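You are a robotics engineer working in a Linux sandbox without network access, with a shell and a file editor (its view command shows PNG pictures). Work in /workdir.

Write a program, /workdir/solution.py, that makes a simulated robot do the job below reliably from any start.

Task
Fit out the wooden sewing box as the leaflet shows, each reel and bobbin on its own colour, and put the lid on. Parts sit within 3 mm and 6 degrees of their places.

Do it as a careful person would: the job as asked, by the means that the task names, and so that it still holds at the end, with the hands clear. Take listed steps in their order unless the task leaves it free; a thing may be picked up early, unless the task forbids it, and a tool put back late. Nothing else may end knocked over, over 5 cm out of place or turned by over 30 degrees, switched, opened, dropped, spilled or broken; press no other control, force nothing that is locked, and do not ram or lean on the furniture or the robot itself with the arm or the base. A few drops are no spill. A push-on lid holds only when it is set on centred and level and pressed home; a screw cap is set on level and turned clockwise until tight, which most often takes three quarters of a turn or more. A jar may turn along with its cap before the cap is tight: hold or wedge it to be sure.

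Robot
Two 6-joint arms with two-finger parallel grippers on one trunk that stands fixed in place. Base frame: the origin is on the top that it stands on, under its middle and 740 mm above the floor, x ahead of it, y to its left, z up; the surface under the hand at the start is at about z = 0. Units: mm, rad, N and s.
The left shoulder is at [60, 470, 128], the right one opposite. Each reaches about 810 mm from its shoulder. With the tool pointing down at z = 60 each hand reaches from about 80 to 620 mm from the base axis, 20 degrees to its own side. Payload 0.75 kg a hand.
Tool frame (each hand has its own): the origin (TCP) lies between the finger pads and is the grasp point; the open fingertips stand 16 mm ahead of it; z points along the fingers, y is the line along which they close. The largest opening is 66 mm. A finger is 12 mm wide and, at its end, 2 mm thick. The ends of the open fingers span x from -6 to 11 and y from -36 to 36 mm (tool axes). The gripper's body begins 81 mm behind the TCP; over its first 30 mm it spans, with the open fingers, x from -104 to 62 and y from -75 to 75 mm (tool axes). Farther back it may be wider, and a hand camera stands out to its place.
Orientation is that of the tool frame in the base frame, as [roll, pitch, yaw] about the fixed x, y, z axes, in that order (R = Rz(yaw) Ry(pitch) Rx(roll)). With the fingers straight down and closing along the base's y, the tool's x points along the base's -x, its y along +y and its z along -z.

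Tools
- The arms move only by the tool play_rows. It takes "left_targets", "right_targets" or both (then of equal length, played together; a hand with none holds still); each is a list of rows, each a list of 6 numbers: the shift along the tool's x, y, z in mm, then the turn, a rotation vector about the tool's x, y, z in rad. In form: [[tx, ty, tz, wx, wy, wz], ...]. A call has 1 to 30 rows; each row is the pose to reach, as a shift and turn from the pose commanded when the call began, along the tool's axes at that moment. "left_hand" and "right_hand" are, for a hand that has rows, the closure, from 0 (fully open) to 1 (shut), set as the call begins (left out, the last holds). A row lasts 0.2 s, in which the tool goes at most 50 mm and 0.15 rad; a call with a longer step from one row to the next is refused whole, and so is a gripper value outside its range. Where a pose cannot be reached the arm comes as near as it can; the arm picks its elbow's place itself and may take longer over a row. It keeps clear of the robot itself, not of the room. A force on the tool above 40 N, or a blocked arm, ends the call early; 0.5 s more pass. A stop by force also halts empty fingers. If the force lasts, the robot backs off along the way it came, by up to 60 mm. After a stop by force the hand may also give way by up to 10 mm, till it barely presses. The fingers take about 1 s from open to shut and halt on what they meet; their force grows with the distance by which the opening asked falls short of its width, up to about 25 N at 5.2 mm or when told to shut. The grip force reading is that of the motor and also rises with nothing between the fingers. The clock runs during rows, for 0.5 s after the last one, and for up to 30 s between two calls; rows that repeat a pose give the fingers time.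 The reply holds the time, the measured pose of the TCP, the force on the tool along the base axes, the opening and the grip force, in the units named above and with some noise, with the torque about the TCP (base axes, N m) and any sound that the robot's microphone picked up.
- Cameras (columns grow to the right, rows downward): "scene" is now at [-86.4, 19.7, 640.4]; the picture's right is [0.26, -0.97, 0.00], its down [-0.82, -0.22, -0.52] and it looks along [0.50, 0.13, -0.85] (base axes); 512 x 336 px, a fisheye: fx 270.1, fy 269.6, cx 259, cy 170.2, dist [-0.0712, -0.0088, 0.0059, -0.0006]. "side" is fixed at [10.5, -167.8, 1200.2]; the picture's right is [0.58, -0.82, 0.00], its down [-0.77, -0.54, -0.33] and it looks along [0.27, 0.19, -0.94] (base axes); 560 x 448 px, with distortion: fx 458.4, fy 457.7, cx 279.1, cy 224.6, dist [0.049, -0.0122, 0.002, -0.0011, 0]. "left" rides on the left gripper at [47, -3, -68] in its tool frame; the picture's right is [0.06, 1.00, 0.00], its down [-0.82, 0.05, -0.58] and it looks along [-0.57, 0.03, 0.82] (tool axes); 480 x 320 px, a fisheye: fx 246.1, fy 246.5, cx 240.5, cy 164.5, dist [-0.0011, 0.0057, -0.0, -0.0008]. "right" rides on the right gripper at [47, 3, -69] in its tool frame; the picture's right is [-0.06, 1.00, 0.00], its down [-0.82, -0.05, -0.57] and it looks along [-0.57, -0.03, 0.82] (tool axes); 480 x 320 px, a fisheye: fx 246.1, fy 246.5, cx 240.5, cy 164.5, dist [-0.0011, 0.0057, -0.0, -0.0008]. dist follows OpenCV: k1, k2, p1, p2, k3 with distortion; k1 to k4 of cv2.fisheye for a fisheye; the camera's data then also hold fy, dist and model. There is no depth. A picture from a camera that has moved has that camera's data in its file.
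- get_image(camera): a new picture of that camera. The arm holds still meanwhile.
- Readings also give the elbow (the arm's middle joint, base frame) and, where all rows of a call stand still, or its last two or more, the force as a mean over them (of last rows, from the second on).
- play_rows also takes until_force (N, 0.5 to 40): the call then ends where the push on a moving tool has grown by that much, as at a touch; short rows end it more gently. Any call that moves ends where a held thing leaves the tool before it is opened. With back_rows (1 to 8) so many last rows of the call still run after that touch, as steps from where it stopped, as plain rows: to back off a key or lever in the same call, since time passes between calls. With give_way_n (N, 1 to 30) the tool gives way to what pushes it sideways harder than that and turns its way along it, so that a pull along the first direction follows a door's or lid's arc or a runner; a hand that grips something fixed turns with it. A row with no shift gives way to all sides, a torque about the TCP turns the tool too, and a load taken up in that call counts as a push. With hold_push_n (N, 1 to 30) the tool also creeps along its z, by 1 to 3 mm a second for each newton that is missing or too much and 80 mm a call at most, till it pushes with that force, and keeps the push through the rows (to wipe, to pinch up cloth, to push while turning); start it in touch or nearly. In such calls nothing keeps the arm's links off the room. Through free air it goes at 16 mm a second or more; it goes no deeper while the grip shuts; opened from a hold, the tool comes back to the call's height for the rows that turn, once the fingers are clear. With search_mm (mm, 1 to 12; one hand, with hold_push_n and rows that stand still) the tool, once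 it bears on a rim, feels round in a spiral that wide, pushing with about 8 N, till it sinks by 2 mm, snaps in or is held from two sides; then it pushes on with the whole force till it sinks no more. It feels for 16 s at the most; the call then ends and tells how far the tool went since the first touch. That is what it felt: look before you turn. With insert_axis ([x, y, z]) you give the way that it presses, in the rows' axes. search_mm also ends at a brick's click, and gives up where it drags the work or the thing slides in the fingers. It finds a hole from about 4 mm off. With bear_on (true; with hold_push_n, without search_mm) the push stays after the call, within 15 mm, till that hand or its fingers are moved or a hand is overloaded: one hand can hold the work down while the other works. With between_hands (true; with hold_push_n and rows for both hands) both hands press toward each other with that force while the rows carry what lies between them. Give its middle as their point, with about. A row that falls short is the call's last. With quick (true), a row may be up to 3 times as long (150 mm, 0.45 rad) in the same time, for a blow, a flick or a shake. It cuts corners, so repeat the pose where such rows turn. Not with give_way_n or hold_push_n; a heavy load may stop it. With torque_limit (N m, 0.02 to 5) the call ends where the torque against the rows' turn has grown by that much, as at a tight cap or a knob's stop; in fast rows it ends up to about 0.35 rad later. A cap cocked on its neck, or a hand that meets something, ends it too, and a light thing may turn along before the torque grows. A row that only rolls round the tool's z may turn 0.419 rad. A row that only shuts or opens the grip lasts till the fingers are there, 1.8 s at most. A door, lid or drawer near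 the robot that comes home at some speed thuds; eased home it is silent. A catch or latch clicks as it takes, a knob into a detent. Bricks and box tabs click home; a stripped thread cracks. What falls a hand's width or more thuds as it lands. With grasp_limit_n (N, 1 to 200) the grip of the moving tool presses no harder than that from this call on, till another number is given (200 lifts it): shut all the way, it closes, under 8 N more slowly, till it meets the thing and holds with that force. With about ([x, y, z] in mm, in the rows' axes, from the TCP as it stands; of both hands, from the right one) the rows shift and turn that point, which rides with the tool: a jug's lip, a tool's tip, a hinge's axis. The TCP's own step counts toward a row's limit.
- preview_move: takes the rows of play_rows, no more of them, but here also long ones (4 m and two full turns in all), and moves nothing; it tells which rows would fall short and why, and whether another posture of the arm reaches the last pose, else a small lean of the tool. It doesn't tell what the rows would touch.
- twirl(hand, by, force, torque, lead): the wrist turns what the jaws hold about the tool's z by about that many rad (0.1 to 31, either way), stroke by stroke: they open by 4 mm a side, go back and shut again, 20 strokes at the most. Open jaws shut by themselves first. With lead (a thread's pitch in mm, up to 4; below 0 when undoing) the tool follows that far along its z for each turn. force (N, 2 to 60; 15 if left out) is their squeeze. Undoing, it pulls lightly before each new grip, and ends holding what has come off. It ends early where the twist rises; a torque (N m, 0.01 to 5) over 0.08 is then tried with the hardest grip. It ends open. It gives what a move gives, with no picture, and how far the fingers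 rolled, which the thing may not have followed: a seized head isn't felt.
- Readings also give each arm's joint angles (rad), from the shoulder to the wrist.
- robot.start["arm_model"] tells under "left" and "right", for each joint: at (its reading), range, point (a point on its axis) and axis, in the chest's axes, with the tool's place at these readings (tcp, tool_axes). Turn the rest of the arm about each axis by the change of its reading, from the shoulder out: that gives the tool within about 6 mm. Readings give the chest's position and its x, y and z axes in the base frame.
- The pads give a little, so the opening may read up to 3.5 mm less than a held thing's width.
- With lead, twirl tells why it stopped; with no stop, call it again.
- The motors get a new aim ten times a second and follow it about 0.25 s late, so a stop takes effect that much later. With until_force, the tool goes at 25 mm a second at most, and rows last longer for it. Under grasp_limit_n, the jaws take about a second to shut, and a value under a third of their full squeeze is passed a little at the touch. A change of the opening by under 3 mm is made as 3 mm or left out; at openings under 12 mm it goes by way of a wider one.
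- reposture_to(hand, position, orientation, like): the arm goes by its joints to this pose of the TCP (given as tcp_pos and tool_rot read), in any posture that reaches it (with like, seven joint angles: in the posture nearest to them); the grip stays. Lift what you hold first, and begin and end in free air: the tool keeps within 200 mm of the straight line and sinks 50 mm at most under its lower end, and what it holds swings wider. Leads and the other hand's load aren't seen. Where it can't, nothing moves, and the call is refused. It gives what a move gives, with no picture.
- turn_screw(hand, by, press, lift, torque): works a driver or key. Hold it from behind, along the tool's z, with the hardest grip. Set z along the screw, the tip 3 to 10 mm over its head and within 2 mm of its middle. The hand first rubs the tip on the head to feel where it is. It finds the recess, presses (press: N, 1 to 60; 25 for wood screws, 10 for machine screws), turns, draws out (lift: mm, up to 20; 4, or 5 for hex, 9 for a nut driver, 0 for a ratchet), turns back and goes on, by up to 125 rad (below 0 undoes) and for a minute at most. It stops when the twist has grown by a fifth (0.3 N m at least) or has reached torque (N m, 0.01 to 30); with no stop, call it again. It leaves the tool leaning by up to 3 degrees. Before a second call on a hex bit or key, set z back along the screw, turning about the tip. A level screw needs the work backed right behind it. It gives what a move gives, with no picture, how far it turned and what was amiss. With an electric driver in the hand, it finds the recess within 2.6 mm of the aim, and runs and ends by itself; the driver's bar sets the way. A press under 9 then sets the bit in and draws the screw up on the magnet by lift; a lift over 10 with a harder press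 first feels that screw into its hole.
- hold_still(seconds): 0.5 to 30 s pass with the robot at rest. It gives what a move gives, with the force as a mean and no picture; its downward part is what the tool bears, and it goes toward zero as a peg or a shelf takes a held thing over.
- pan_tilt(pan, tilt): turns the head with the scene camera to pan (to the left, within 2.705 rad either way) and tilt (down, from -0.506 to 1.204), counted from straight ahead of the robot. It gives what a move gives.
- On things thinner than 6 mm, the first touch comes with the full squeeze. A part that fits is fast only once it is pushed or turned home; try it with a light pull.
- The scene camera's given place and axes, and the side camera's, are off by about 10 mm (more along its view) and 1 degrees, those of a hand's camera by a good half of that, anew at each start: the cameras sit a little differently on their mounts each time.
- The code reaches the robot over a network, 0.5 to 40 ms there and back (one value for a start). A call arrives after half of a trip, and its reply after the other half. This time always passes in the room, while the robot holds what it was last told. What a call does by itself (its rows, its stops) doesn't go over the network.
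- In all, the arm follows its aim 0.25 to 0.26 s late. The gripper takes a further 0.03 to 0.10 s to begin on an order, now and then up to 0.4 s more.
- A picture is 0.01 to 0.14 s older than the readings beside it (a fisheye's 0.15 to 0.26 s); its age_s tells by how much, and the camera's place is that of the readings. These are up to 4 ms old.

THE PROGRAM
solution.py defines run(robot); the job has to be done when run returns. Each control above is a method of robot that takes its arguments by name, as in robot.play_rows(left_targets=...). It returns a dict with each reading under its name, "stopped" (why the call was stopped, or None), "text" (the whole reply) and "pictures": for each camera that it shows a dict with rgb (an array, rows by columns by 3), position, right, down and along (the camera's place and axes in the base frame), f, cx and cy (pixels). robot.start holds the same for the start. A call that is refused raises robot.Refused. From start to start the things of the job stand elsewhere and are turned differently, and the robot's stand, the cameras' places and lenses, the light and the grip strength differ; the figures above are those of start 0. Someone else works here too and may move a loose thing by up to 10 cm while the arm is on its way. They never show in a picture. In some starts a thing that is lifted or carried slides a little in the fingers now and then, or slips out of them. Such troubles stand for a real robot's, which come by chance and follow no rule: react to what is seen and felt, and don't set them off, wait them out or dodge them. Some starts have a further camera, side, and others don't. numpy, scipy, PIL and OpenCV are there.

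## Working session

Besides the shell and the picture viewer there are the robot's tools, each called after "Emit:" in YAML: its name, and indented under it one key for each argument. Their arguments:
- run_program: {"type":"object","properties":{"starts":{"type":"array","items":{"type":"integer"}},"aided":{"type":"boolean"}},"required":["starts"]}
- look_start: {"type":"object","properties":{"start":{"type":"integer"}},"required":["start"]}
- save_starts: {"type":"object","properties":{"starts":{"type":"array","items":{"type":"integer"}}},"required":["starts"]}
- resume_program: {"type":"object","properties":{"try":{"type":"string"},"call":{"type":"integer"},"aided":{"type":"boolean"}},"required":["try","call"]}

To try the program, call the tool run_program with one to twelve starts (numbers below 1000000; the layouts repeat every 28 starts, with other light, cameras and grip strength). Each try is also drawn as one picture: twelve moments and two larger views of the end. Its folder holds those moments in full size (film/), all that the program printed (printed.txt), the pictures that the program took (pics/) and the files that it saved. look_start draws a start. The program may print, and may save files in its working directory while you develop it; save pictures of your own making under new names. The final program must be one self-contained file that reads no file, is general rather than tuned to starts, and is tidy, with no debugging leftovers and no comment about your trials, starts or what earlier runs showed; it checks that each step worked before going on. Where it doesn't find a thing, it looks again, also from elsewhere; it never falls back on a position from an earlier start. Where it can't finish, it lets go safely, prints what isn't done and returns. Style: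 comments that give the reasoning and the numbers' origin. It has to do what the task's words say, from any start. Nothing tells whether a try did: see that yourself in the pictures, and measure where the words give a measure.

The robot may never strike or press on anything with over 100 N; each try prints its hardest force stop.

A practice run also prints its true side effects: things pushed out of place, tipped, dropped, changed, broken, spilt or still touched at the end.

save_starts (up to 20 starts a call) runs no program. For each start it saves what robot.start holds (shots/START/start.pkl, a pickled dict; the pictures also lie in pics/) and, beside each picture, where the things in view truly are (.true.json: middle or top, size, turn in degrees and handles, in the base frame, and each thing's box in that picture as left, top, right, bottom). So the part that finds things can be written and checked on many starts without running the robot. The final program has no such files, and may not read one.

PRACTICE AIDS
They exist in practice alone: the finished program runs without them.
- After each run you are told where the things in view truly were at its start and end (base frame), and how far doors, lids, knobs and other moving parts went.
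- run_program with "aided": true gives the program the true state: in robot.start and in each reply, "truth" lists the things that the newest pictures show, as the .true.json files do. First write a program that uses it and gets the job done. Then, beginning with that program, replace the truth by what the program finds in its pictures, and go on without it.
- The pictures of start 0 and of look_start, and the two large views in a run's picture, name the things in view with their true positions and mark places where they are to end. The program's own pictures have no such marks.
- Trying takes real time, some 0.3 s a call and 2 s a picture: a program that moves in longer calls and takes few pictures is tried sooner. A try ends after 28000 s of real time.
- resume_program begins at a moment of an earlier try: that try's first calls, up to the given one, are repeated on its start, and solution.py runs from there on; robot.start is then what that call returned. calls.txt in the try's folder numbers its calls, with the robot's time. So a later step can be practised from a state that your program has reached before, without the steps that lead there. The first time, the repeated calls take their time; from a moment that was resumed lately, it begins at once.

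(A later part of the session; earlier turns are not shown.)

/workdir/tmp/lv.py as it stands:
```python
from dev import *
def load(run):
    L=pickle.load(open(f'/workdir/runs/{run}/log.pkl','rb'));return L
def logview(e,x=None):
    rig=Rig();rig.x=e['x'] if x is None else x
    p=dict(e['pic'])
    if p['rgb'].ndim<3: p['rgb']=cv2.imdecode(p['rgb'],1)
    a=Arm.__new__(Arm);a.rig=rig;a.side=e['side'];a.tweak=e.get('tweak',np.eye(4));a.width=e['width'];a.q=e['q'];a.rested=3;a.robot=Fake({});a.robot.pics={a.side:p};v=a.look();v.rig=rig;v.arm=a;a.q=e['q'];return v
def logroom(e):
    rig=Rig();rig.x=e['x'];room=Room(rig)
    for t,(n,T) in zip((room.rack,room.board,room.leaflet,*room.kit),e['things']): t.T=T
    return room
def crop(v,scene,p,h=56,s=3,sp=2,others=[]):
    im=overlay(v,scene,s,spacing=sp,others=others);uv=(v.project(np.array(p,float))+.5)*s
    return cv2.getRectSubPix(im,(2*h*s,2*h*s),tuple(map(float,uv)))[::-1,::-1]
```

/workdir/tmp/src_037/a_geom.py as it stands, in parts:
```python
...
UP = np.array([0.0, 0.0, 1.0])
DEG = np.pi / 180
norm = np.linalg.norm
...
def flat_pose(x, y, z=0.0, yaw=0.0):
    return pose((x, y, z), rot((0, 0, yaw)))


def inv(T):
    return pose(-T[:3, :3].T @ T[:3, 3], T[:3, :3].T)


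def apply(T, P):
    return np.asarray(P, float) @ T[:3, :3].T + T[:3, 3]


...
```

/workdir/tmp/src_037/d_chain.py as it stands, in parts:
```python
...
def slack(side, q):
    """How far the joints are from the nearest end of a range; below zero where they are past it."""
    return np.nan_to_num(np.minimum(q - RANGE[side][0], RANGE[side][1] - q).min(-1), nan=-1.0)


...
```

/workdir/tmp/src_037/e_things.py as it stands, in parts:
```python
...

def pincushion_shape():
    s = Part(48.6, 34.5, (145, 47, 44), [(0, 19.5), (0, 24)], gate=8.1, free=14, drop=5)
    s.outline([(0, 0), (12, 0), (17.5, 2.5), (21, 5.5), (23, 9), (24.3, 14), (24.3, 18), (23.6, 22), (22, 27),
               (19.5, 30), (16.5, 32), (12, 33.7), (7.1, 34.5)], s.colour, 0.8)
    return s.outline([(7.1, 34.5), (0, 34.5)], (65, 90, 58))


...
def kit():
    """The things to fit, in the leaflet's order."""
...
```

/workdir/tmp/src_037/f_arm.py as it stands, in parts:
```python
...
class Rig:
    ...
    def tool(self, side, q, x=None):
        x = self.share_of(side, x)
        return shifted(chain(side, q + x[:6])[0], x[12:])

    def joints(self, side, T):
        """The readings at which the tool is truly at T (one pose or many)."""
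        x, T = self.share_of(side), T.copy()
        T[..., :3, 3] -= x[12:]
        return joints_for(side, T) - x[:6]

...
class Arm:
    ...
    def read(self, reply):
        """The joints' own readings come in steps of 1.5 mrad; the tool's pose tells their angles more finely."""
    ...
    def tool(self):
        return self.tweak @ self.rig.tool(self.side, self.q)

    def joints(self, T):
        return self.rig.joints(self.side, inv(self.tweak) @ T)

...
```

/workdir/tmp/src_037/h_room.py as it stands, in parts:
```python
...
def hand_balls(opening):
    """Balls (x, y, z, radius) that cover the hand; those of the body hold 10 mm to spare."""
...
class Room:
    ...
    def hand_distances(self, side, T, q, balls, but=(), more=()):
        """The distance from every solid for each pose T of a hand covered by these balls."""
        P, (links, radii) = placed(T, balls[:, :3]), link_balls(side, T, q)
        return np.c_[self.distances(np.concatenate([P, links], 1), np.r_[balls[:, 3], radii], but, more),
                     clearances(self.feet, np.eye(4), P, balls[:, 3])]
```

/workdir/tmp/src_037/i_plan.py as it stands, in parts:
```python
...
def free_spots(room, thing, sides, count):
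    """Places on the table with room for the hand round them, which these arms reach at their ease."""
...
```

```bash
cd /workdir; cat tmp/ml.py | head -30; cat > tmp/t21.py <<'EOF'
exec(open('tmp/lv.py').read())
np.set_printoptions(suppress=True,precision=2,linewidth=200)
def state(r,j):
    L=load(r)['log'];e=L[j];room=logroom(e)
    for t,s in zip(room.kit,e['seated']): t.seated=s
    return L,e,room
for r,j,name in (('038_start107',215,'thimble'),('038_start122',146,'red bobbin')):
    L,e,room=state(r,j)
    print(r,e['side'],e['held'],e['walls'].keys())
    th=[t for t in room.kit if t.name==name][0]
    H=e['hold'];print('hold',H[:3,3],'axis in tool',H[:3,2])
    print('tool',room.rig.tool(e['side'],e['q'])[:3,2:].T,e['q'])
    for jj in range(j-30,j+1):
        tr=L[jj]['truth']
        for t in tr or []:
            if name.split()[-1] in t['name'] and name.split()[0] in t['name']: print(jj,t['centre'],t.get('tilt'))
    for place in free_spots(room,th,[e['side']],8):
        goals=np.array([flat_pose(*place,0,y) for y in np.arange(12)*np.pi/6])
        T=goals@inv(H);q=room.rig.joints(e['side'],T);sl=slack(e['side'],q)
        ok=np.isfinite(sl)&(sl>0)
        d=room.hand_distances(e['side'],T[ok],q[ok],hand_balls(32),[th]) if ok.any() else np.zeros((0,1))
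        print(place,sl,d.min(1),d.argmin(1))
EOF
./py tmp/t21.py
```

```text
# replay measure_load with helper: entries i (holder), i+1 (helper)
exec(open('tmp/lv.py').read())
def setup(L,i):
    e,h=L[i],L[i+1]
    job=Job.__new__(Job);job.rig=Rig();job.rig.x=h['x'].copy();job.rig.P*=0.01;job.room=logroom(e);job.room.rig=job.rig
    for t,s in zip(job.room.kit,e['seated']): t.seated=s
    k=[t.name for t in job.room.kit].index(e['held'])
    if e['held']=='short divider' and e['seated'][1]: k=2
    th=job.room.kit[k];views=[]
    for a in (e,h):
        v=logview(dict(a,tweak=np.eye(4)),job.rig.x);v.arm.rig=job.rig
        v.others=[]
        if a is h: v.others=[arm_figure(e['side'],tool,e['q'],e['width'])]
        v.box_fit=see_box(job.rig,v.arm,v,job.room.scene([job.room.box])+v.others)
        if a is e: tool=v.T@inv(job.rig.mount(e['side']));th.T=tool@e['hold']
        views.append(v)
    for v in views: anchor(job.rig,v.arm,v)
    views[1].from_the_side=True
    tool=views[0].T@inv(job.rig.mount(e['side']))
    return job,th,views,tool,tool@between_pads(e['hold']) if th.shape.flat else tool@e['hold']
if __name__=='__main__':
    L=load('034_start98')['log']
    job,th,views,tool,guess=setup(L,59)
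    seat=job.rig.box()@th.seat
    print('guess',(inv(seat)@guess)[:3,3])
    g=job.swung(th,views[1],tool,guess);print('swung',(inv(seat)@g)[:3,3])
    others=job.room.scene([th])+views[1].others
    ed=visible_edges(views[1],th.shape,guess,others,1.5,True);a=np.abs(ed.D[:,0])<0.5;print(len(ed),a.sum(),ed.vague[a].sum())
    ed=Edges(views[1],ed.P[a],ed.D[a],ed.change[a])
    xs=np.arange(-6,6.1,0.75);poses=np.array([shifted(guess,guess[:3,0]*x) for x in xs])
038_start107 right thimble dict_keys([0, 1])
hold [ 6.69 -0.29 13.64] axis in tool [-0.48 -0.   -0.88]
tool [[ -0.19   0.43  -0.88]
 [176.24  61.06  98.76]] [ 1.23  0.46  1.44  0.42  0.94 -0.9 ]
185 [214.0, 439.0, 11.0] 0
186 [214.0, 439.0, 11.0] 0
187 [213.0, 440.0, 90.0] 2
188 [171.0, 67.0, 90.0] 1
189 [172.0, 65.0, 62.0] 1
190 [174.0, 65.0, 41.0] 0
191 [174.0, 65.0, 41.0] 0
192 [174.0, 65.0, 41.0] 0
193 [174.0, 65.0, 41.0] 0
194 [174.0, 65.0, 41.0] 0
195 [174.0, 65.0, 41.0] 0
196 [174.0, 65.0, 41.0] 0
197 [174.0, 65.0, 41.0] 0
198 [174.0, 65.0, 41.0] 0
199 [174.0, 65.0, 41.0] 0
200 [174.0, 65.0, 41.0] 0
201 [174.0, 65.0, 41.0] 0
202 [174.0, 65.0, 41.0] 0
203 [174.0, 65.0, 41.0] 0
204 [174.0, 65.0, 41.0] 0
205 [174.0, 65.0, 41.0] 0
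206 [174.0, 65.0, 41.0] 0
207 [174.0, 65.0, 41.0] 0
208 [174.0, 65.0, 41.0] 0
209 [174.0, 65.0, 41.0] 0
210 [174.0, 65.0, 41.0] 0
211 [174.0, 65.0, 41.0] 0
212 [174.0, 65.0, 41.0] 0
213 [173.0, 66.0, 89.0] 4
214 [173.0, 66.0, 90.0] 4
215 [173.0, 66.0, 91.0] 4
[ 420. -320.] [ 0.71  0.49  0.15 -0.13  0.23  0.56  0.69  0.54  0.2   0.06  0.35  0.68] [-3.42 -3.42 -3.42 -3.42 -3.42 -3.42 -3.42 -3.42 -3.42 -3.42 -3.42] [0 0 0 0 0 0 0 0 0 0 0]
[ 460. -280.] [ 0.59  0.46  0.22 -0.16  0.24  0.49  0.62  0.62  0.28  0.12  0.37  0.71] [-3.42 -3.42 -3.42 -3.42 -3.42 -3.42 -3.42 -3.42 -3.42 -3.42 -3.42] [0 0 0 0 0 0 0 0 0 0 0]
[ 140. -160.] [ 0.27  0.32  0.28  0.19  0.04 -0.07 -0.16 -0.25 -0.29 -0.26 -0.11  0.06] [ -3.42  -3.42  -3.42  -3.42 -30.9   -3.42] [ 0  0  0  0 11  0]
[ 180. -200.] [ 0.49  0.51  0.44  0.24 -0.06  0.02 -0.04 -0.12 -0.15 -0.08 -0.01  0.17] [-3.42 -3.42 -3.42 -3.42 -3.42 -3.42] [0 0 0 0 0 0]
[ 460. -220.] [ 0.54  0.39  0.27 -0.09  0.18  0.37  0.51  0.58  0.39  0.17  0.33  0.67] [-3.42 -3.42 -3.42 -3.42 -3.42 -3.42 -3.42 -3.42 -3.42 -3.42 -3.42] [0 0 0 0 0 0 0 0 0 0 0]
[ 380. -280.] [ 0.79  0.56  0.23 -0.12  0.12  0.45  0.54  0.54  0.28  0.02  0.25  0.58] [-3.42 -3.42 -3.42 -3.42 -3.42 -3.42 -3.42 -3.42 -3.42 -3.42 -3.42] [0 0 0 0 0 0 0 0 0 0 0]
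[ 200. -140.] [ 0.41  0.43  0.38  0.29 -0.04  0.04 -0.02 -0.09 -0.11 -0.05  0.03  0.17] [ -3.42  -3.42  -3.42 -22.56 -13.34  -3.42  -3.42] [ 0  0  0 11 41  0  0]
[ 460. -160.] [ 0.47  0.3   0.12 -0.06  0.01  0.19  0.37  0.48  0.5   0.24  0.33  0.61] [ -3.42  -6.78 -19.26  -3.42  -3.42  -3.42  -3.42  -3.42  -3.42  -3.42  -3.42] [ 0 40 40  0  0  0  0  0  0  0  0]
038_start122 left red bobbin dict_keys([0, 1])
hold [ 1.38  0.3  16.75] axis in tool [-0.14 -0.01 -0.99]
tool [[  0.13  -0.32  -0.94]
 [346.5  -83.33  99.71]] [-1.06  0.78  0.82 -0.09  1.21  0.08]
116 [354.0, 215.0, 21.0] 0
117 [354.0, 215.0, 21.0] 0
118 [354.0, 215.0, 21.0] 0
119 [351.0, 216.0, 21.0] 0
120 [351.0, 216.0, 21.0] 0
121 [351.0, 216.0, 21.0] 0
122 [351.0, 216.0, 21.0] 0
123 [351.0, 216.0, 21.0] 0
124 [351.0, 216.0, 21.0] 0
125 [351.0, 216.0, 21.0] 0
126 [351.0, 216.0, 21.0] 0
127 [350.0, 217.0, 21.0] 0
128 [350.0, 217.0, 21.0] 0
129 [350.0, 217.0, 21.0] 0
130 [350.0, 217.0, 21.0] 0
131 [350.0, 217.0, 21.0] 0
132 [350.0, 217.0, 21.0] 0
133 [349.0, 218.0, 21.0] 0
134 [349.0, 218.0, 21.0] 0
135 [349.0, 218.0, 21.0] 0
136 [349.0, 218.0, 21.0] 0
137 [349.0, 218.0, 21.0] 0
138 [349.0, 218.0, 21.0] 0
139 [351.0, 218.0, 89.0] 0
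140 [348.0, -88.0, 87.0] 0
141 [344.0, -85.0, 65.0] 3
142 [345.0, -89.0, 65.0] 12
143 [344.0, -86.0, 84.0] 11
144 [344.0, -86.0, 88.0] 11
145 [344.0, -86.0, 89.0] 11
146 [344.0, -86.0, 90.0] 11
[140. 120.] [-0.1   0.03  0.06  0.07  0.07  0.04 -0.   -0.05 -0.08 -0.09 -0.08 -0.05] [-0.98 -0.98 -0.98 -0.98 -0.98] [0 0 0 0 0]
[200. 120.] [-0.11  0.17  0.2   0.22  0.22  0.2   0.17  0.12  0.09  0.07  0.08  0.1 ] [-0.98 -0.98 -0.98 -0.98 -0.98 -0.98 -0.98 -0.98 -0.98 -0.98 -1.74] [0 0 0 0 0 0 0 0 0 0 6]
[260. 120.] [0.01 0.1  0.33 0.35 0.36 0.35 0.31 0.27 0.24 0.22 0.22 0.23] [-6.   -2.54 -0.98 -0.98 -0.98 -0.98 -0.98 -0.98 -0.98 -0.98 -0.98 -5.09] [6 6 0 0 0 0 0 0 0 0 0 6]
[460. 480.] [0.79 0.5  0.04 0.07 0.52 0.77 0.75 0.66 0.59 0.58 0.62 0.71] [-0.98 -0.98 -0.98 -0.98 -0.98 -0.98 -0.98 -0.98 -0.98 -0.98 -0.98 -0.98] [0 0 0 0 0 0 0 0 0 0 0 0]
[400. 480.] [0.72 0.48 0.03 0.06 0.5  0.76 0.67 0.58 0.51 0.5  0.54 0.62] [-0.98 -0.98 -0.98 -0.98 -0.98 -0.98 -0.98 -0.98 -0.98 -0.98 -0.98 -0.98] [0 0 0 0 0 0 0 0 0 0 0 0]
[320. 120.] [ 0.13 -0.01  0.44  0.46  0.47  0.47  0.44  0.4   0.37  0.35  0.34  0.35] [-6.15 -0.98 -0.98 -0.98 -0.98 -0.98 -0.98 -0.98 -0.98 -0.98 -6.15] [6 0 0 0 0 0 0 0 0 0 6]
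[380. 140.] [ 0.25 -0.12  0.34  0.59  0.6   0.6   0.58  0.54  0.51  0.48  0.48  0.48] [-5.26 -0.98 -0.98 -0.98 -0.98 -0.98 -0.98 -0.98 -0.98 -0.98 -3.69] [6 0 0 0 0 0 0 0 0 0 6]
[200. 180.] [-0.06  0.15  0.28  0.3   0.31  0.29  0.25  0.19  0.15  0.13  0.13  0.16] [-0.98 -0.98 -0.98 -0.98 -0.98 -0.98 -0.98 -0.98 -0.98 -0.98 -0.98] [0 0 0 0 0 0 0 0 0 0 0]
```

```bash
cd /workdir; cat > tmp/t22.py <<'EOF'
exec(open('tmp/lv.py').read())
import glob,re,multiprocessing as mp
np.set_printoptions(suppress=True,precision=1,linewidth=200)
K={t.name:t for t in kit()}
def one(r):
    try: L=load(r)['log']
    except Exception as e: return []
    out=[];seen=set()
    for j,e in enumerate(L):
        tr=e.get('truth') or []
        b=[t for t in tr if 'box' in t['name']]
        if not b: continue
        B=flat_pose(*b[0]['centre'][:2],0,b[0]['yaw']*DEG)
        for t in tr:
            n=t['name'].replace(' cotton','').replace(' plastic','').replace('round ','').replace('silver ','')
            if n not in K or not K[n].shape.round or e['held'] or n in seen: continue
            k=[x.name for x in kit()].index(n)
            if 'seated' not in e or not e['seated'][k]: continue
            th=K[n];c=apply(inv(B),np.array(t['centre'],float));s=apply(th.seat,UP*th.shape.height/2)*(1,-1,1)
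            d=c-s
            if norm(d[:2])>20: d=c*(-1,-1,1)-s
            seen.add(n);out.append((r,j,n,norm(d[:2]),d[2],t.get('tilt',0)))
    return out
R=[d[5:] for d in sorted(glob.glob('runs/0[23]?_start*'))]
with mp.Pool(2) as p: res=sum(p.map(one,R),[])
print(len(R),len(res))
for kind in ('reel','bobbin','needle','thimble','tape','pincushion'):
    a=[x for x in res if kind in x[2]]
    print(kind,len(a),'aside',np.percentile([x[3] for x in a],[50,90,99,100]))
    for x in a:
        if x[3]>3 or abs(x[4])>1.2 or min(x[5],180-x[5])>3: print('   ',x)
EOF
time ./py tmp/t22.py; grep -h "^ *[0-9]* sits" runs/03[4-8]_start*/notes.txt | grep -E "thimble|needle" | awk '{n=NF; if ($(n-1)>2.5 || $n>5.5 || $(n-2)>2.8) print}' | head -50
```

```text
124 1065
reel 356 aside [137.1 216.4 217.  217.3]
    ('026_start0', 84, 'yellow reel', np.float64(136.879217169768), np.float64(-0.29999999999999716), 0)
    ('026_start0', 90, 'green reel', np.float64(135.84420979746307), np.float64(-0.29999999999999716), 0)
    ('026_start0', 96, 'blue reel', np.float64(216.042048600082), np.float64(-0.29999999999999716), 0)
    ('026_start0', 102, 'red reel', np.float64(215.087902574292), np.float64(-0.29999999999999716), 0)
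    ('026_start12', 93, 'yellow reel', np.float64(135.31952110342007), np.float64(-0.29999999999999716), 0)
    ('026_start12', 99, 'green reel', np.float64(134.66953144249766), np.float64(-0.29999999999999716), 0)
    ('026_start12', 106, 'blue reel', np.float64(215.1057711237241), np.float64(-0.29999999999999716), 0)
    ('026_start12', 112, 'red reel', np.float64(216.91248883087766), np.float64(-0.29999999999999716), 0)
    ('026_start7', 85, 'yellow reel', np.float64(136.7332147311065), np.float64(-0.29999999999999716), 0)
    ('026_start7', 90, 'green reel', np.float64(135.8840189664365), np.float64(-0.29999999999999716), 0)
    ('026_start7', 169, 'red reel', np.float64(216.042048600082), np.float64(-0.29999999999999716), 0)
    ('026_start7', 274, 'blue reel', np.float64(216.1848313116548), np.float64(-0.29999999999999716), 0)
    ('026_start8', 81, 'yellow reel', np.float64(135.65433127248906), np.float64(-0.29999999999999716), 0)
    ('026_start8', 87, 'green reel', np.float64(135.4941032889872), np.float64(-0.29999999999999716), 0)
    ('026_start8', 99, 'blue reel', np.float64(215.92728029544966), np.float64(-0.29999999999999716), 0)
    ('026_start8', 106, 'red reel', np.float64(216.4374785780856), np.float64(-0.29999999999999716), 0)
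    ('026_start9', 78, 'yellow reel', np.float64(135.93236529575904), np.float64(-0.29999999999999716), 0)
    ('026_start9', 84, 'green reel', np.float64(136.81884814920508), np.float64(-0.29999999999999716), 0)
    ('026_start9', 94, 'blue reel', np.float64(216.47627648734039), np.float64(-0.29999999999999716), 0)
    ('026_start9', 100, 'red reel', np.float64(215.590807270976), np.float64(-0.29999999999999716), 0)
    ('027_start29', 86, 'yellow reel', np.float64(136.56505347984708), np.float64(-0.29999999999999716), 0)
    ('027_start29', 92, 'green reel', np.float64(135.49272805188602), np.float64(-0.29999999999999716), 0)
    ('027_start29', 98, 'blue reel', np.float64(215.53773288301605), np.float64(-0.29999999999999716), 0)
    ('027_start29', 104, 'red reel', np.float64(216.57643843453724), np.float64(-0.29999999999999716), 0)
    ('027_start30', 102, 'yellow reel', np.float64(136.7725809402562), np.float64(-0.29999999999999716), 0)
    ('027_start30', 108, 'green reel', np.float64(136.5272048909527), np.float64(-0.29999999999999716), 0)
    ('027_start30', 114, 'blue reel', np.float64(215.6383481759817), np.float64(-0.29999999999999716), 0)
    ('027_start30', 120, 'red reel', np.float64(216.97480459465436), np.float64(-0.29999999999999716), 0)
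    ('027_start34', 88, 'yellow reel', np.float64(135.77526814996952), np.float64(-0.3000000000000007), 0)
    ('027_start34', 102, 'green reel', np.float64(136.23918088473437), np.float64(-0.3000000000000007), 0)
    ('027_start34', 109, 'blue reel', np.float64(216.25042275038123), np.float64(-0.3000000000000007), 0)
    ('027_start34', 117, 'red reel', np.float64(215.80690107698697), np.float64(-0.3000000000000007), 0)
    ('027_start39', 90, 'yellow reel', np.float64(136.80967863673442), np.float64(-0.3000000000000007), 180)
    ('027_start39', 96, 'green reel', np.float64(135.37151263652206), np.float64(-0.3000000000000007), 0)
    ('027_start39', 102, 'blue reel', np.float64(215.47334048188466), np.float64(-0.3000000000000007), 0)
    ('027_start39', 111, 'red reel', np.float64(215.91669449554493), np.float64(-0.3000000000000007), 0)
    ('027_start41', 123, 'yellow reel', np.float64(136.02923997010402), np.float64(-0.29999999999999716), 0)
    ('027_start41', 129, 'green reel', np.float64(136.50400017278716), np.float64(-0.29999999999999716), 0)
    ('027_start41', 135, 'blue reel', np.float64(216.6108234236814), np.float64(-0.29999999999999716), 0)
    ('027_start41', 141, 'red reel', np.float64(215.2273824737113), np.float64(-0.29999999999999716), 0)
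    ('027_start42', 102, 'yellow reel', np.float64(136.54795542170928), np.float64(-0.29999999999999716), 0)
    ('027_start42', 119, 'green reel', np.float64(135.92526805206043), np.float64(-0.29999999999999716), 0)
    ('027_start42', 136, 'blue reel', np.float64(215.38240772809988), np.float64(-0.29999999999999716), 0)
    ('027_start42', 142, 'red reel', np.float64(216.0041348444785), np.float64(-0.29999999999999716), 0)
    ('027_start44', 95, 'yellow reel', np.float64(136.0), np.float64(-0.29999999999999716), 0)
    ('027_start44', 101, 'green reel', np.float64(136.0), np.float64(-0.29999999999999716), 0)
    ('027_start44', 110, 'blue reel', np.float64(216.0), np.float64(-0.29999999999999716), 0)
    ('027_start44', 116, 'red reel', np.float64(216.00231480241132), np.float64(-0.29999999999999716), 0)
    ('027_start46', 87, 'yellow reel', np.float64(136.0), np.float64(-0.29999999999999716), 0)
    ('027_start46', 93, 'green reel', np.float64(136.0036764208968), np.float64(-0.29999999999999716), 0)
    ('027_start46', 99, 'blue reel', np.float64(216.00231480241132), np.float64(-0.29999999999999716), 0)
    ('027_start46', 108, 'red reel', np.float64(215.0), np.float64(-0.29999999999999716), 0)
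    ('027_start49', 84, 'yellow reel', np.float64(135.979751406921), np.float64(-0.29999999999999716), 0)
    ('027_start49', 90, 'green reel', np.float64(135.8397552003873), np.float64(-0.29999999999999716), 0)
    ('027_start49', 96, 'blue reel', np.float64(215.86364946937124), np.float64(-0.29999999999999716), 0)
    ('027_start49', 102, 'red reel', np.float64(216.00424962809547), np.float64(-0.29999999999999716), 0)
    ('027_start52', 80, 'yellow reel', np.float64(135.23930986724454), np.float64(-0.3000000000000007), 0)
    ('027_start52', 97, 'green reel', np.float64(136.77513860166212), np.float64(-0.3000000000000007), 180)
    ('027_start52', 103, 'blue reel', np.float64(216.77074346216403), np.float64(-0.3000000000000007), 0)
    ('027_start52', 109, 'red reel', np.float64(215.2348896725786), np.float64(-0.3000000000000007), 0)
    ('029_start59', 90, 'yellow reel', np.float64(135.81119289701158), np.float64(-0.29999999999999716), 0)
    ('029_start59', 96, 'green reel', np.float64(136.42251978821787), np.float64(-0.29999999999999716), 0)
    ('029_start59', 102, 'blue reel', np.float64(215.47334048188466), np.float64(-0.29999999999999716), 0)
    ('029_start59', 108, 'red reel', np.float64(215.8092931981121), np.float64(-0.29999999999999716), 0)
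    ('029_start60', 107, 'yellow reel', np.float64(136.11444513506183), np.float64(-0.3000000000000007), 0)
    ('029_start60', 113, 'green reel', np.float64(135.50841040169274), np.float64(-0.3000000000000007), 0)
    ('029_start60', 119, 'blue reel', np.float64(215.61479651187963), np.float64(-0.3000000000000007), 0)
    ('029_start60', 125, 'red reel', np.float64(216.31189156779212), np.float64(-0.3000000000000007), 0)
    ('029_start62', 92, 'yellow reel', np.float64(136.79482983506935), np.float64(-0.3000000000000007), 0)
    ('029_start62', 106, 'green reel', np.float64(136.23918088473437), np.float64(-0.3000000000000007), 0)
    ('029_start62', 113, 'blue reel', np.float64(216.25042275038123), np.float64(-0.3000000000000007), 0)
    ('029_start62', 119, 'red reel', np.float64(215.80690107698697), np.float64(-0.3000000000000007), 0)
    ('029_start66', 96, 'yellow reel', np.float64(136.54795542170928), np.float64(-0.29999999999999716), 0)
    ('029_start66', 113, 'green reel', np.float64(135.9252680520604), np.float64(-0.29999999999999716), 180)
    ('029_start66', 123, 'blue reel', np.float64(216.22860332233566), np.float64(-0.29999999999999716), 0)
    ('029_start66', 129, 'red reel', np.float64(216.00413484447853), np.float64(-0.29999999999999716), 0)
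    ('029_start71', 109, 'yellow reel', np.float64(135.23930986724451), np.float64(-0.30000000000000426), 0)
    ('029_start71', 125, 'green reel', np.float64(136.77513860166212), np.float64(-0.30000000000000426), 0)
    ('029_start71', 143, 'blue reel', np.float64(216.77074346216403), np.float64(-0.30000000000000426), 180)
    ('029_start71', 160, 'red reel', np.float64(215.23488967257856), np.float64(-0.30000000000000426), 180)
    ('029_start73', 86, 'yellow reel', np.float64(135.51982449060142), np.float64(-0.29999999999999716), 0)
    ('029_start73', 92, 'green reel', np.float64(135.99753212221694), np.float64(-0.29999999999999716), 0)
    ('029_start73', 98, 'blue reel', np.float64(216.24422539250037), np.float64(-0.29999999999999716), 0)
    ('029_start73', 104, 'red reel', np.float64(216.66589524191008), np.float64(-0.29999999999999716), 0)
    ('029_start74', 74, 'yellow reel', np.float64(136.0), np.float64(-0.29999999999999716), 0)
    ('029_start74', 83, 'green reel', np.float64(135.00370365289984), np.float64(-0.29999999999999716), 0)
    ('029_start74', 89, 'blue reel', np.float64(216.00231480241132), np.float64(-0.29999999999999716), 0)
    ('029_start74', 99, 'red reel', np.float64(216.0), np.float64(-0.29999999999999716), 0)
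    ('029_start75', 108, 'yellow reel', np.float64(136.070022480152), np.float64(-0.29999999999999716), 180)
    ('029_start75', 114, 'green reel', np.float64(135.8750790060805), np.float64(-0.29999999999999716), 0)
    ('029_start75', 120, 'blue reel', np.float64(215.31926329196472), np.float64(-0.29999999999999716), 0)
    ('029_start75', 126, 'red reel', np.float64(216.50210745589092), np.float64(-0.29999999999999716), 0)
    ('029_start76', 99, 'yellow reel', np.float64(135.7384084837462), np.float64(-0.29999999999999716), 0)
    ('029_start76', 105, 'green reel', np.float64(135.98589836701035), np.float64(-0.29999999999999716), 0)
    ('029_start76', 117, 'blue reel', np.float64(216.1848313116548), np.float64(-0.29999999999999716), 0)
    ('029_start76', 123, 'red reel', np.float64(215.93765463314168), np.float64(-0.29999999999999716), 0)
    ('029_start78', 81, 'yellow reel', np.float64(136.58386656725094), np.float64(-0.29999999999999716), 0)
    ('029_start78', 90, 'green reel', np.float64(136.3098816202902), np.float64(-0.29999999999999716), 0)
    ('029_start78', 96, 'blue reel', np.float64(216.1212990323873), np.float64(-0.29999999999999716), 0)
    ('029_start78', 121, 'red reel', np.float64(216.39537561204736), np.float64(-0.29999999999999716), 180)
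    ('029_start79', 83, 'yellow reel', np.float64(134.79538298098376), np.float64(-0.3000000000000007), 0)
    ('029_start79', 89, 'green reel', np.float64(136.25885120825217), np.float64(-0.3000000000000007), 0)
    ('029_start79', 114, 'blue reel', np.float64(217.25026266982024), np.float64(-0.3000000000000007), 180)
    ('029_start79', 120, 'red reel', np.float64(215.80690107698695), np.float64(-0.3000000000000007), 0)
    ('030_start33', 92, 'yellow reel', np.float64(136.56505347984705), np.float64(-0.29999999999999716), 0)
    ('030_start33', 98, 'green reel', np.float64(135.49272805188602), np.float64(-0.29999999999999716), 0)
    ('030_start33', 162, 'blue reel', np.float64(216.4748072897764), np.float64(-0.29999999999999716), 180)
    ('030_start33', 168, 'red reel', np.float64(216.5764384345372), np.float64(-0.29999999999999716), 0)
    ('030_start5', 97, 'yellow reel', np.float64(136.60092887944558), np.float64(-0.29999999999999716), 0)
    ('030_start5', 104, 'green reel', np.float64(135.49272805188602), np.float64(-0.29999999999999716), 0)
    ('030_start5', 121, 'blue reel', np.float64(214.50462081120457), np.float64(-0.29999999999999716), 180)
    ('030_start5', 127, 'red reel', np.float64(216.5764384345372), np.float64(-0.29999999999999716), 0)
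    ('030_start61', 102, 'yellow reel', np.float64(136.77513860166212), np.float64(-0.3000000000000007), 0)
    ('030_start61', 108, 'green reel', np.float64(135.22688641287039), np.float64(-0.3000000000000007), 0)
    ('030_start61', 134, 'blue reel', np.float64(216.2348006745315), np.float64(-0.3000000000000007), 180)
    ('030_start61', 140, 'red reel', np.float64(216.77074346216403), np.float64(-0.3000000000000007), 0)
    ('030_start81', 85, 'yellow reel', np.float64(135.7825266495773), np.float64(-0.29999999999999716), 0)
    ('030_start81', 91, 'green reel', np.float64(136.54795542170928), np.float64(-0.29999999999999716), 0)
    ('030_start81', 97, 'blue reel', np.float64(215.86472914780455), np.float64(-0.29999999999999716), 0)
    ('030_start81', 104, 'red reel', np.float64(215.23862050987816), np.float64(-0.29999999999999716), 0)
    ('030_start82', 89, 'yellow reel', np.float64(136.11444513506183), np.float64(-0.3000000000000007), 0)
    ('030_start82', 130, 'green reel', np.float64(136.41416256652576), np.float64(-0.3000000000000007), 180)
    ('030_start82', 151, 'red reel', np.float64(215.3160158313511), np.float64(-0.3000000000000007), 0)
    ('030_start83', 91, 'yellow reel', np.float64(136.37032527047828), np.float64(-0.29999999999999716), 0)
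    ('030_start83', 97, 'green reel', np.float64(135.75965169004317), np.float64(-0.29999999999999716), 0)
    ('030_start83', 106, 'blue reel', np.float64(215.8092931981121), np.float64(-0.29999999999999716), 0)
    ('030_start83', 113, 'red reel', np.float64(216.42006569306022), np.float64(-0.29999999999999716), 0)
    ('030_start85', 89, 'yellow reel', np.float64(135.56557647046344), np.float64(-0.29999999999999716), 0)
    ('030_start85', 95, 'green reel', np.float64(136.49221718364427), np.float64(-0.29999999999999716), 0)
    ('030_start85', 101, 'blue reel', np.float64(216.5036417135085), np.float64(-0.29999999999999716), 0)
    ('030_start85', 107, 'red reel', np.float64(215.61077433457032), np.float64(-0.29999999999999716), 0)
    ('030_start86', 85, 'yellow reel', np.float64(135.0943262048426), np.float64(-0.29999999999999716), 0)
    ('030_start86', 91, 'green reel', np.float64(135.97944615475288), np.float64(-0.29999999999999716), 0)
    ('030_start86', 97, 'blue reel', np.float64(215.6383481759817), np.float64(-0.29999999999999716), 0)
    ('030_start86', 106, 'red reel', np.float64(216.42925122853887), np.float64(-0.29999999999999716), 0)
    ('030_start91', 74, 'yellow reel', np.float64(135.84420979746304), np.float64(-0.29999999999999716), 0)
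    ('030_start91', 80, 'green reel', np.float64(135.98589836701035), np.float64(-0.29999999999999716), 0)
    ('030_start91', 86, 'blue reel', np.float64(216.08290322923568), np.float64(-0.29999999999999716), 0)
    ('030_start91', 92, 'red reel', np.float64(214.9429051255937), np.float64(-0.29999999999999716), 0)
    ('030_start92', 91, 'yellow reel', np.float64(135.65433127248906), np.float64(-0.29999999999999716), 0)
    ('030_start92', 97, 'green reel', np.float64(135.4941032889872), np.float64(-0.29999999999999716), 0)
< truncated lines 144-954 >
...oat64(0.1999999999999993), 0)
    ('036_start112', 143, 'tape measure', np.float64(177.20908571053502), np.float64(0.1999999999999993), 0)
    ('036_start113', 211, 'tape measure', np.float64(175.79020093407277), np.float64(0.19999999999999574), 0)
    ('036_start114', 136, 'tape measure', np.float64(175.63888441735077), np.float64(0.1999999999999993), 0)
    ('036_start115', 149, 'tape measure', np.float64(176.7832661672177), np.float64(0.1999999999999993), 0)
    ('036_start116', 140, 'tape measure', np.float64(175.31039441859505), np.float64(0.19999999999999574), 0)
    ('036_start4', 150, 'tape measure', np.float64(175.2171798480727), np.float64(0.19999999999999574), 0)
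    ('036_start96', 294, 'tape measure', np.float64(176.52409801658644), np.float64(0.1999999999999993), 0)
    ('036_start98', 166, 'tape measure', np.float64(175.780930025244), np.float64(0.1999999999999993), 0)
    ('037_start113', 144, 'tape measure', np.float64(175.81319566744946), np.float64(0.19999999999999574), 0)
    ('037_start114', 131, 'tape measure', np.float64(176.18080826104), np.float64(0.1999999999999993), 0)
    ('037_start117', 162, 'tape measure', np.float64(176.58729021716948), np.float64(0.1999999999999993), 0)
    ('037_start118', 163, 'tape measure', np.float64(174.77299766259225), np.float64(0.19999999999999574), 0)
    ('037_start119', 129, 'tape measure', np.float64(175.83803149411432), np.float64(0.1999999999999993), 0)
    ('037_start120', 134, 'tape measure', np.float64(176.0454769435337), np.float64(0.1999999999999993), 0)
    ('037_start121', 129, 'tape measure', np.float64(176.40875844874301), np.float64(0.1999999999999993), 0)
    ('037_start122', 159, 'tape measure', np.float64(175.64252703921537), np.float64(0.1999999999999993), 0)
    ('037_start4', 140, 'tape measure', np.float64(176.12605090913237), np.float64(0.19999999999999574), 0)
    ('037_start96', 162, 'tape measure', np.float64(175.8867885281406), np.float64(0.1999999999999993), 0)
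    ('037_start98', 165, 'tape measure', np.float64(176.770968509407), np.float64(0.1999999999999993), 0)
    ('037_start99', 189, 'tape measure', np.float64(176.4829201645621), np.float64(0.1999999999999993), 0)
    ('038_start107', 174, 'tape measure', np.float64(175.79020093407277), np.float64(0.19999999999999574), 0)
    ('038_start111', 136, 'tape measure', np.float64(177.44563744971427), np.float64(0.1999999999999993), 0)
    ('038_start113', 258, 'tape measure', np.float64(175.55600589651073), np.float64(0.1999999999999993), 0)
    ('038_start115', 149, 'tape measure', np.float64(176.8344246013951), np.float64(0.1999999999999993), 0)
    ('038_start116', 146, 'tape measure', np.float64(176.3057978724163), np.float64(0.19999999999999574), 0)
    ('038_start117', 155, 'tape measure', np.float64(174.62628411082466), np.float64(0.1999999999999993), 0)
    ('038_start118', 153, 'tape measure', np.float64(175.81319566744946), np.float64(0.19999999999999574), 0)
    ('038_start119', 133, 'tape measure', np.float64(176.83283255250532), np.float64(0.1999999999999993), 0)
    ('038_start4', 170, 'tape measure', np.float64(175.12962581077005), np.float64(0.19999999999999574), 0)
    ('038_start98', 160, 'tape measure', np.float64(175.780930025244), np.float64(0.1999999999999993), 0)
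    ('038_start99', 172, 'tape measure', np.float64(175.51492296714537), np.float64(0.1999999999999993), 0)
pincushion 86 aside [175.8 177.2 177.7 178.1]
    ('026_start0', 153, 'pincushion', np.float64(175.73872192376277), np.float64(0.4499999999999993), 0)
    ('026_start12', 173, 'pincushion', np.float64(174.55573825313937), np.float64(0.4499999999999993), 3)
    ('026_start7', 257, 'pincushion', np.float64(176.3059876864513), np.float64(0.4499999999999993), 0)
    ('026_start8', 161, 'pincushion', np.float64(177.67956401060678), np.float64(0.4499999999999993), 1)
    ('026_start9', 158, 'pincushion', np.float64(175.6849549830475), np.float64(0.4499999999999993), 0)
    ('027_start29', 176, 'pincushion', np.float64(176.48292016456213), np.float64(0.4499999999999993), 0)
    ('027_start30', 197, 'pincushion', np.float64(176.15670472250326), np.float64(0.4499999999999851), 0)
    ('027_start34', 180, 'pincushion', np.float64(175.27721648336433), np.float64(0.44999999999999574), 0)
    ('027_start39', 174, 'pincushion', np.float64(177.44563744971427), np.float64(0.44999999999999574), 0)
    ('027_start41', 202, 'pincushion', np.float64(176.34794861381678), np.float64(0.4499999999999993), 1)
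    ('027_start42', 220, 'pincushion', np.float64(177.28556809946363), np.float64(0.4499999999999993), 0)
    ('027_start44', 202, 'pincushion', np.float64(176.0113632695344), np.float64(0.4499999999999993), 0)
    ('027_start49', 190, 'pincushion', np.float64(176.45351543473976), np.float64(0.4499999999999993), 0)
    ('027_start52', 177, 'pincushion', np.float64(176.7899990116966), np.float64(0.44999999999999574), 0)
    ('029_start59', 196, 'pincushion', np.float64(174.45016813731334), np.float64(0.4499999999999993), 0)
    ('029_start60', 189, 'pincushion', np.float64(176.6992279465986), np.float64(0.44999999999999574), 0)
    ('029_start62', 191, 'pincushion', np.float64(176.25402628033916), np.float64(0.44999999999999574), 0)
    ('029_start66', 225, 'pincushion', np.float64(176.85903999849825), np.float64(0.4499999999999993), 0)
    ('029_start71', 234, 'pincushion', np.float64(172.00290695217916), np.float64(2.4499999999999993), 7)
    ('029_start73', 161, 'pincushion', np.float64(177.00457746852086), np.float64(0.4499999999999993), 0)
    ('029_start74', 176, 'pincushion', np.float64(176.0113632695344), np.float64(0.4499999999999993), 0)
    ('029_start75', 209, 'pincushion', np.float64(177.2120895444787), np.float64(0.4499999999999993), 0)
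    ('029_start76', 188, 'pincushion', np.float64(177.1867844104204), np.float64(0.4499999999999993), 1)
    ('029_start78', 181, 'pincushion', np.float64(175.12166507688985), np.float64(0.4499999999999993), 0)
    ('029_start79', 177, 'pincushion', np.float64(176.22532547456692), np.float64(0.44999999999999574), 0)
    ('030_start33', 227, 'pincushion', np.float64(175.27721648336433), np.float64(0.44999999999999574), 0)
    ('030_start5', 189, 'pincushion', np.float64(173.51612295251385), np.float64(0.4499999999999993), 0)
    ('030_start61', 198, 'pincushion', np.float64(176.23683939325446), np.float64(0.44999999999999574), 0)
    ('030_start81', 163, 'pincushion', np.float64(176.50127250566013), np.float64(0.4499999999999993), 0)
    ('030_start82', 216, 'pincushion', np.float64(176.60298019220502), np.float64(0.44999999999999574), 0)
    ('030_start83', 172, 'pincushion', np.float64(174.7856307847258), np.float64(0.4499999999999993), 0)
    ('030_start85', 183, 'pincushion', np.float64(174.55301560991367), np.float64(0.4499999999999993), 0)
    ('030_start86', 172, 'pincushion', np.float64(177.6114990162575), np.float64(0.4499999999999993), 0)
    ('030_start91', 235, 'pincushion', np.float64(177.1867844104204), np.float64(0.4499999999999993), 0)
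    ('030_start92', 190, 'pincushion', np.float64(175.88678852814064), np.float64(0.4499999999999993), 0)
    ('030_start93', 162, 'pincushion', np.float64(174.07220778821068), np.float64(0.4499999999999993), 0)
    ('030_start95', 208, 'pincushion', np.float64(175.34982767862178), np.float64(0.44999999999999574), 0)
    ('031_start82', 282, 'pincushion', np.float64(175.60738040089888), np.float64(0.44999999999999574), 0)
    ('031_start85', 186, 'pincushion', np.float64(174.55301560991367), np.float64(0.4499999999999993), 0)
    ('031_start92', 173, 'pincushion', np.float64(174.72519020539926), np.float64(0.4499999999999993), 0)
    ('031_start95', 177, 'pincushion', np.float64(174.3507892286587), np.float64(0.44999999999999574), 0)
    ('034_start100', 181, 'pincushion', np.float64(177.00282483621552), np.float64(0.4499999999999993), 0)
    ('034_start102', 179, 'pincushion', np.float64(176.0), np.float64(0.4499999999999993), 0)
    ('034_start103', 202, 'pincushion', np.float64(175.97017409101483), np.float64(0.4499999999999993), 0)
    ('034_start105', 176, 'pincushion', np.float64(176.22427837677338), np.float64(0.4499999999999993), 0)
    ('034_start107', 200, 'pincushion', np.float64(173.51612295251385), np.float64(0.4499999999999993), 0)
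    ('034_start108', 180, 'pincushion', np.float64(175.75534036086665), np.float64(0.44999999999999574), 0)
    ('034_start109', 174, 'pincushion', np.float64(175.78093002524398), np.float64(0.4499999999999993), 0)
    ('034_start110', 216, 'pincushion', np.float64(174.61183089860674), np.float64(0.44999999999999574), 2)
    ('034_start111', 185, 'pincushion', np.float64(176.51433316875014), np.float64(0.4499999999999993), 0)
    ('034_start96', 337, 'pincushion', np.float64(175.55430530268816), np.float64(0.4499999999999993), 2)
    ('034_start99', 354, 'pincushion', np.float64(174.76131060852478), np.float64(0.4499999999999922), 0)
    ('036_start100', 178, 'pincushion', np.float64(176.00284088616297), np.float64(0.4499999999999993), 0)
    ('036_start107', 216, 'pincushion', np.float64(175.25422790178115), np.float64(0.44999999999999574), 0)
    ('036_start111', 171, 'pincushion', np.float64(176.8344246013951), np.float64(0.4499999999999993), 0)
    ('036_start112', 166, 'pincushion', np.float64(177.50850297975882), np.float64(0.4499999999999993), 0)
    ('036_start113', 250, 'pincushion', np.float64(176.27688447648833), np.float64(0.44999999999999574), 0)
    ('036_start114', 166, 'pincushion', np.float64(175.390201016303), np.float64(0.4499999999999993), 0)
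    ('036_start115', 197, 'pincushion', np.float64(176.34887702843062), np.float64(0.4499999999999993), 0)
    ('036_start116', 167, 'pincushion', np.float64(175.5162314633901), np.float64(0.44999999999999574), 0)
    ('036_start4', 174, 'pincushion', np.float64(174.43417784784128), np.float64(0.44999999999999574), 0)
    ('036_start96', 318, 'pincushion', np.float64(174.71864455204206), np.float64(0.4499999999999993), 0)
    ('036_start98', 197, 'pincushion', np.float64(178.12735947521602), np.float64(0.4499999999999993), 1)
    ('037_start113', 183, 'pincushion', np.float64(176.25402628033916), np.float64(0.44999999999999574), 0)
    ('037_start114', 168, 'pincushion', np.float64(176.5268751845881), np.float64(0.4499999999999993), 0)
    ('037_start117', 188, 'pincushion', np.float64(175.55220559241147), np.float64(0.4499999999999993), 0)
    ('037_start118', 197, 'pincushion', np.float64(175.25422790178112), np.float64(0.44999999999999574), 0)
    ('037_start119', 172, 'pincushion', np.float64(176.19285516544767), np.float64(0.4499999999999993), 0)
    ('037_start120', 162, 'pincushion', np.float64(175.70980967836826), np.float64(0.4499999999999993), 0)
    ('037_start121', 151, 'pincushion', np.float64(176.61200866529478), np.float64(0.4499999999999993), 0)
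    ('037_start122', 202, 'pincushion', np.float64(176.1484810256587), np.float64(0.4499999999999993), 0)
    ('037_start4', 170, 'pincushion', np.float64(175.60738040089888), np.float64(0.44999999999999574), 0)
    ('037_start96', 200, 'pincushion', np.float64(175.70490021131354), np.float64(0.4499999999999993), 0)
    ('037_start98', 196, 'pincushion', np.float64(177.28556809946363), np.float64(0.4499999999999993), 1)
    ('037_start99', 225, 'pincushion', np.float64(175.55600589651073), np.float64(0.4499999999999993), 0)
    ('038_start107', 200, 'pincushion', np.float64(175.30590645743484), np.float64(0.44999999999999574), 0)
    ('038_start111', 167, 'pincushion', np.float64(174.83737373963166), np.float64(0.4499999999999993), 0)
    ('038_start113', 297, 'pincushion', np.float64(175.59517531116174), np.float64(0.4499999999999993), 0)
    ('038_start115', 196, 'pincushion', np.float64(175.34982767862178), np.float64(0.4499999999999993), 0)
    ('038_start116', 172, 'pincushion', np.float64(175.60738040089888), np.float64(0.44999999999999574), 0)
    ('038_start117', 180, 'pincushion', np.float64(175.51492296714537), np.float64(0.4499999999999993), 0)
    ('038_start118', 180, 'pincushion', np.float64(175.25422790178115), np.float64(0.44999999999999574), 0)
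    ('038_start119', 182, 'pincushion', np.float64(177.1867844104204), np.float64(0.4499999999999993), 0)
    ('038_start4', 196, 'pincushion', np.float64(174.43417784784128), np.float64(0.44999999999999574), 0)
    ('038_start98', 194, 'pincushion', np.float64(177.13786094629754), np.float64(0.4499999999999993), 0)
    ('038_start99', 205, 'pincushion', np.float64(174.58849671072974), np.float64(0.4499999999999993), 0)
165 sits thimble 1 79 0.91 0.77 2.46 4.29 2.40
193 sits thimble 1 91 0.97 0.54 1.78 6.96 0.85
135 sits needle case 1 96 0.81 0.59 2.89 5.78 0.54
161 sits thimble 1 91 0.97 0.61 2.12 8.10 0.69
162 sits thimble 2 180 0.88 0.74 0.94 4.28 0.78
194 sits thimble 1 87 0.89 0.54 1.09 5.64 1.10
206 sits thimble 2 180 0.75 0.63 1.44 3.77 5.11
207 sits thimble 3 256 0.70 0.67 1.35 3.96 6.61
158 sits thimble 1 90 0.93 0.70 2.73 10.27 0.52
167 sits thimble 1 90 0.90 0.57 1.34 6.21 0.25
168 sits thimble 2 182 0.86 0.57 1.17 5.47 0.44
180 sits thimble 2 180 0.81 0.69 0.71 2.93 2.29
202 sits thimble 1 92 0.89 0.71 1.71 5.62 0.37
171 sits thimble 1 90 0.88 0.69 0.50 5.66 0.49
194 sits thimble 2 183 0.83 0.78 0.57 3.09 3.74
318 sits needle case 1 68 0.96 0.73 1.73 4.55 0.14
328 sits thimble 1 93 0.84 0.49 1.39 8.93 0.86
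319 sits needle case 1 106 0.55 0.46 2.86 4.51 2.02
188 sits thimble 1 88 0.86 0.61 0.95 5.30 1.66
189 sits thimble 2 184 0.75 0.48 0.85 2.98 4.58
190 sits thimble 3 269 0.73 0.48 0.96 2.77 4.57
191 sits thimble 4 364 0.68 0.49 0.93 2.68 3.93
208 sits thimble 1 89 0.89 0.43 1.17 5.08 1.85
209 sits thimble 2 183 0.83 0.64 0.56 3.20 5.66
210 sits thimble 3 271 0.77 0.59 0.55 3.07 5.13
220 sits thimble 2 181 0.80 0.70 0.54 3.24 5.06
221 sits thimble 3 269 0.79 0.68 0.64 2.89 5.97
157 sits thimble 1 90 0.93 0.69 3.21 8.64 0.59
160 sits thimble 1 95 0.91 0.81 0.95 5.83 0.89
222 sits needle case 1 73 0.79 0.61 1.57 4.94 1.48
236 sits thimble 1 93 0.83 0.73 1.12 5.54 0.74
183 sits thimble 1 87 0.85 0.61 0.07 2.63 1.96
148 sits needle case 1 104 0.71 0.55 1.80 3.37 1.34
158 sits thimble 1 89 0.96 0.83 0.21 2.62 0.87
158 sits needle case 1 103 0.68 0.53 2.21 4.08 1.08
168 sits thimble 1 91 0.92 0.68 1.41 5.61 0.18
302 sits needle case 1 66 0.94 0.87 1.54 4.40 1.48
312 sits thimble 1 92 0.84 0.72 1.01 9.00 0.23
183 sits thimble 1 91 0.99 0.77 1.04 2.94 1.97
169 sits thimble 1 92 0.83 0.63 1.46 6.17 0.67
154 sits thimble 1 91 0.95 0.73 2.13 5.07 1.03
179 sits thimble 1 88 0.92 0.62 0.77 4.28 1.02
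145 sits needle case 1 80 0.72 0.63 2.70 5.51 1.42
155 sits thimble 1 93 0.95 0.60 2.29 8.78 1.05
156 sits thimble 2 182 0.87 0.68 1.47 5.11 0.27
168 sits needle case 2 122 0.74 0.55 0.71 2.80 2.62
157 sits thimble 2 184 0.87 0.83 1.23 3.22 4.20
158 sits thimble 3 260 0.84 0.82 1.85 0.18 5.57
195 sits thimble 1 91 0.88 0.85 2.27 5.06 0.21
196 sits thimble 2 180 0.85 0.81 1.86 6.39 3.83
real	0m33.783s
user	1m3.140s
sys	0m1.288s
```

```bash
cd /workdir; sed -i 's/\*(1,-1,1)$/*(-1,-1,1)/; s/if norm(d\[:2\])>20: d=c\*(-1,-1,1)-s/d=min(d,c*(-1,-1,1)-s,key=norm)/' tmp/t22.py; sed -i "s/print('   ',x)/print('   ',x[0],x[1],x[2],'%.1f %.1f'%x[3:5],x[5])/" tmp/t22.py; ./py tmp/t22.py | head -50
```

```text
124 1065
reel 356 aside [0.7 1.2 1.7 1.9]
bobbin 359 aside [0.7 1.1 1.4 2. ]
needle 87 aside [0.7 1.2 1.5 1.7]
thimble 87 aside [  1.    1.7  30.  198.3]
    033_start3 135 thimble 198.3 -31.7 95
tape 90 aside [1.  1.6 2.1 2.2]
pincushion 86 aside [1.5 2.4 3.2 4.1]
    029_start71 234 pincushion 4.1 2.4 7
```

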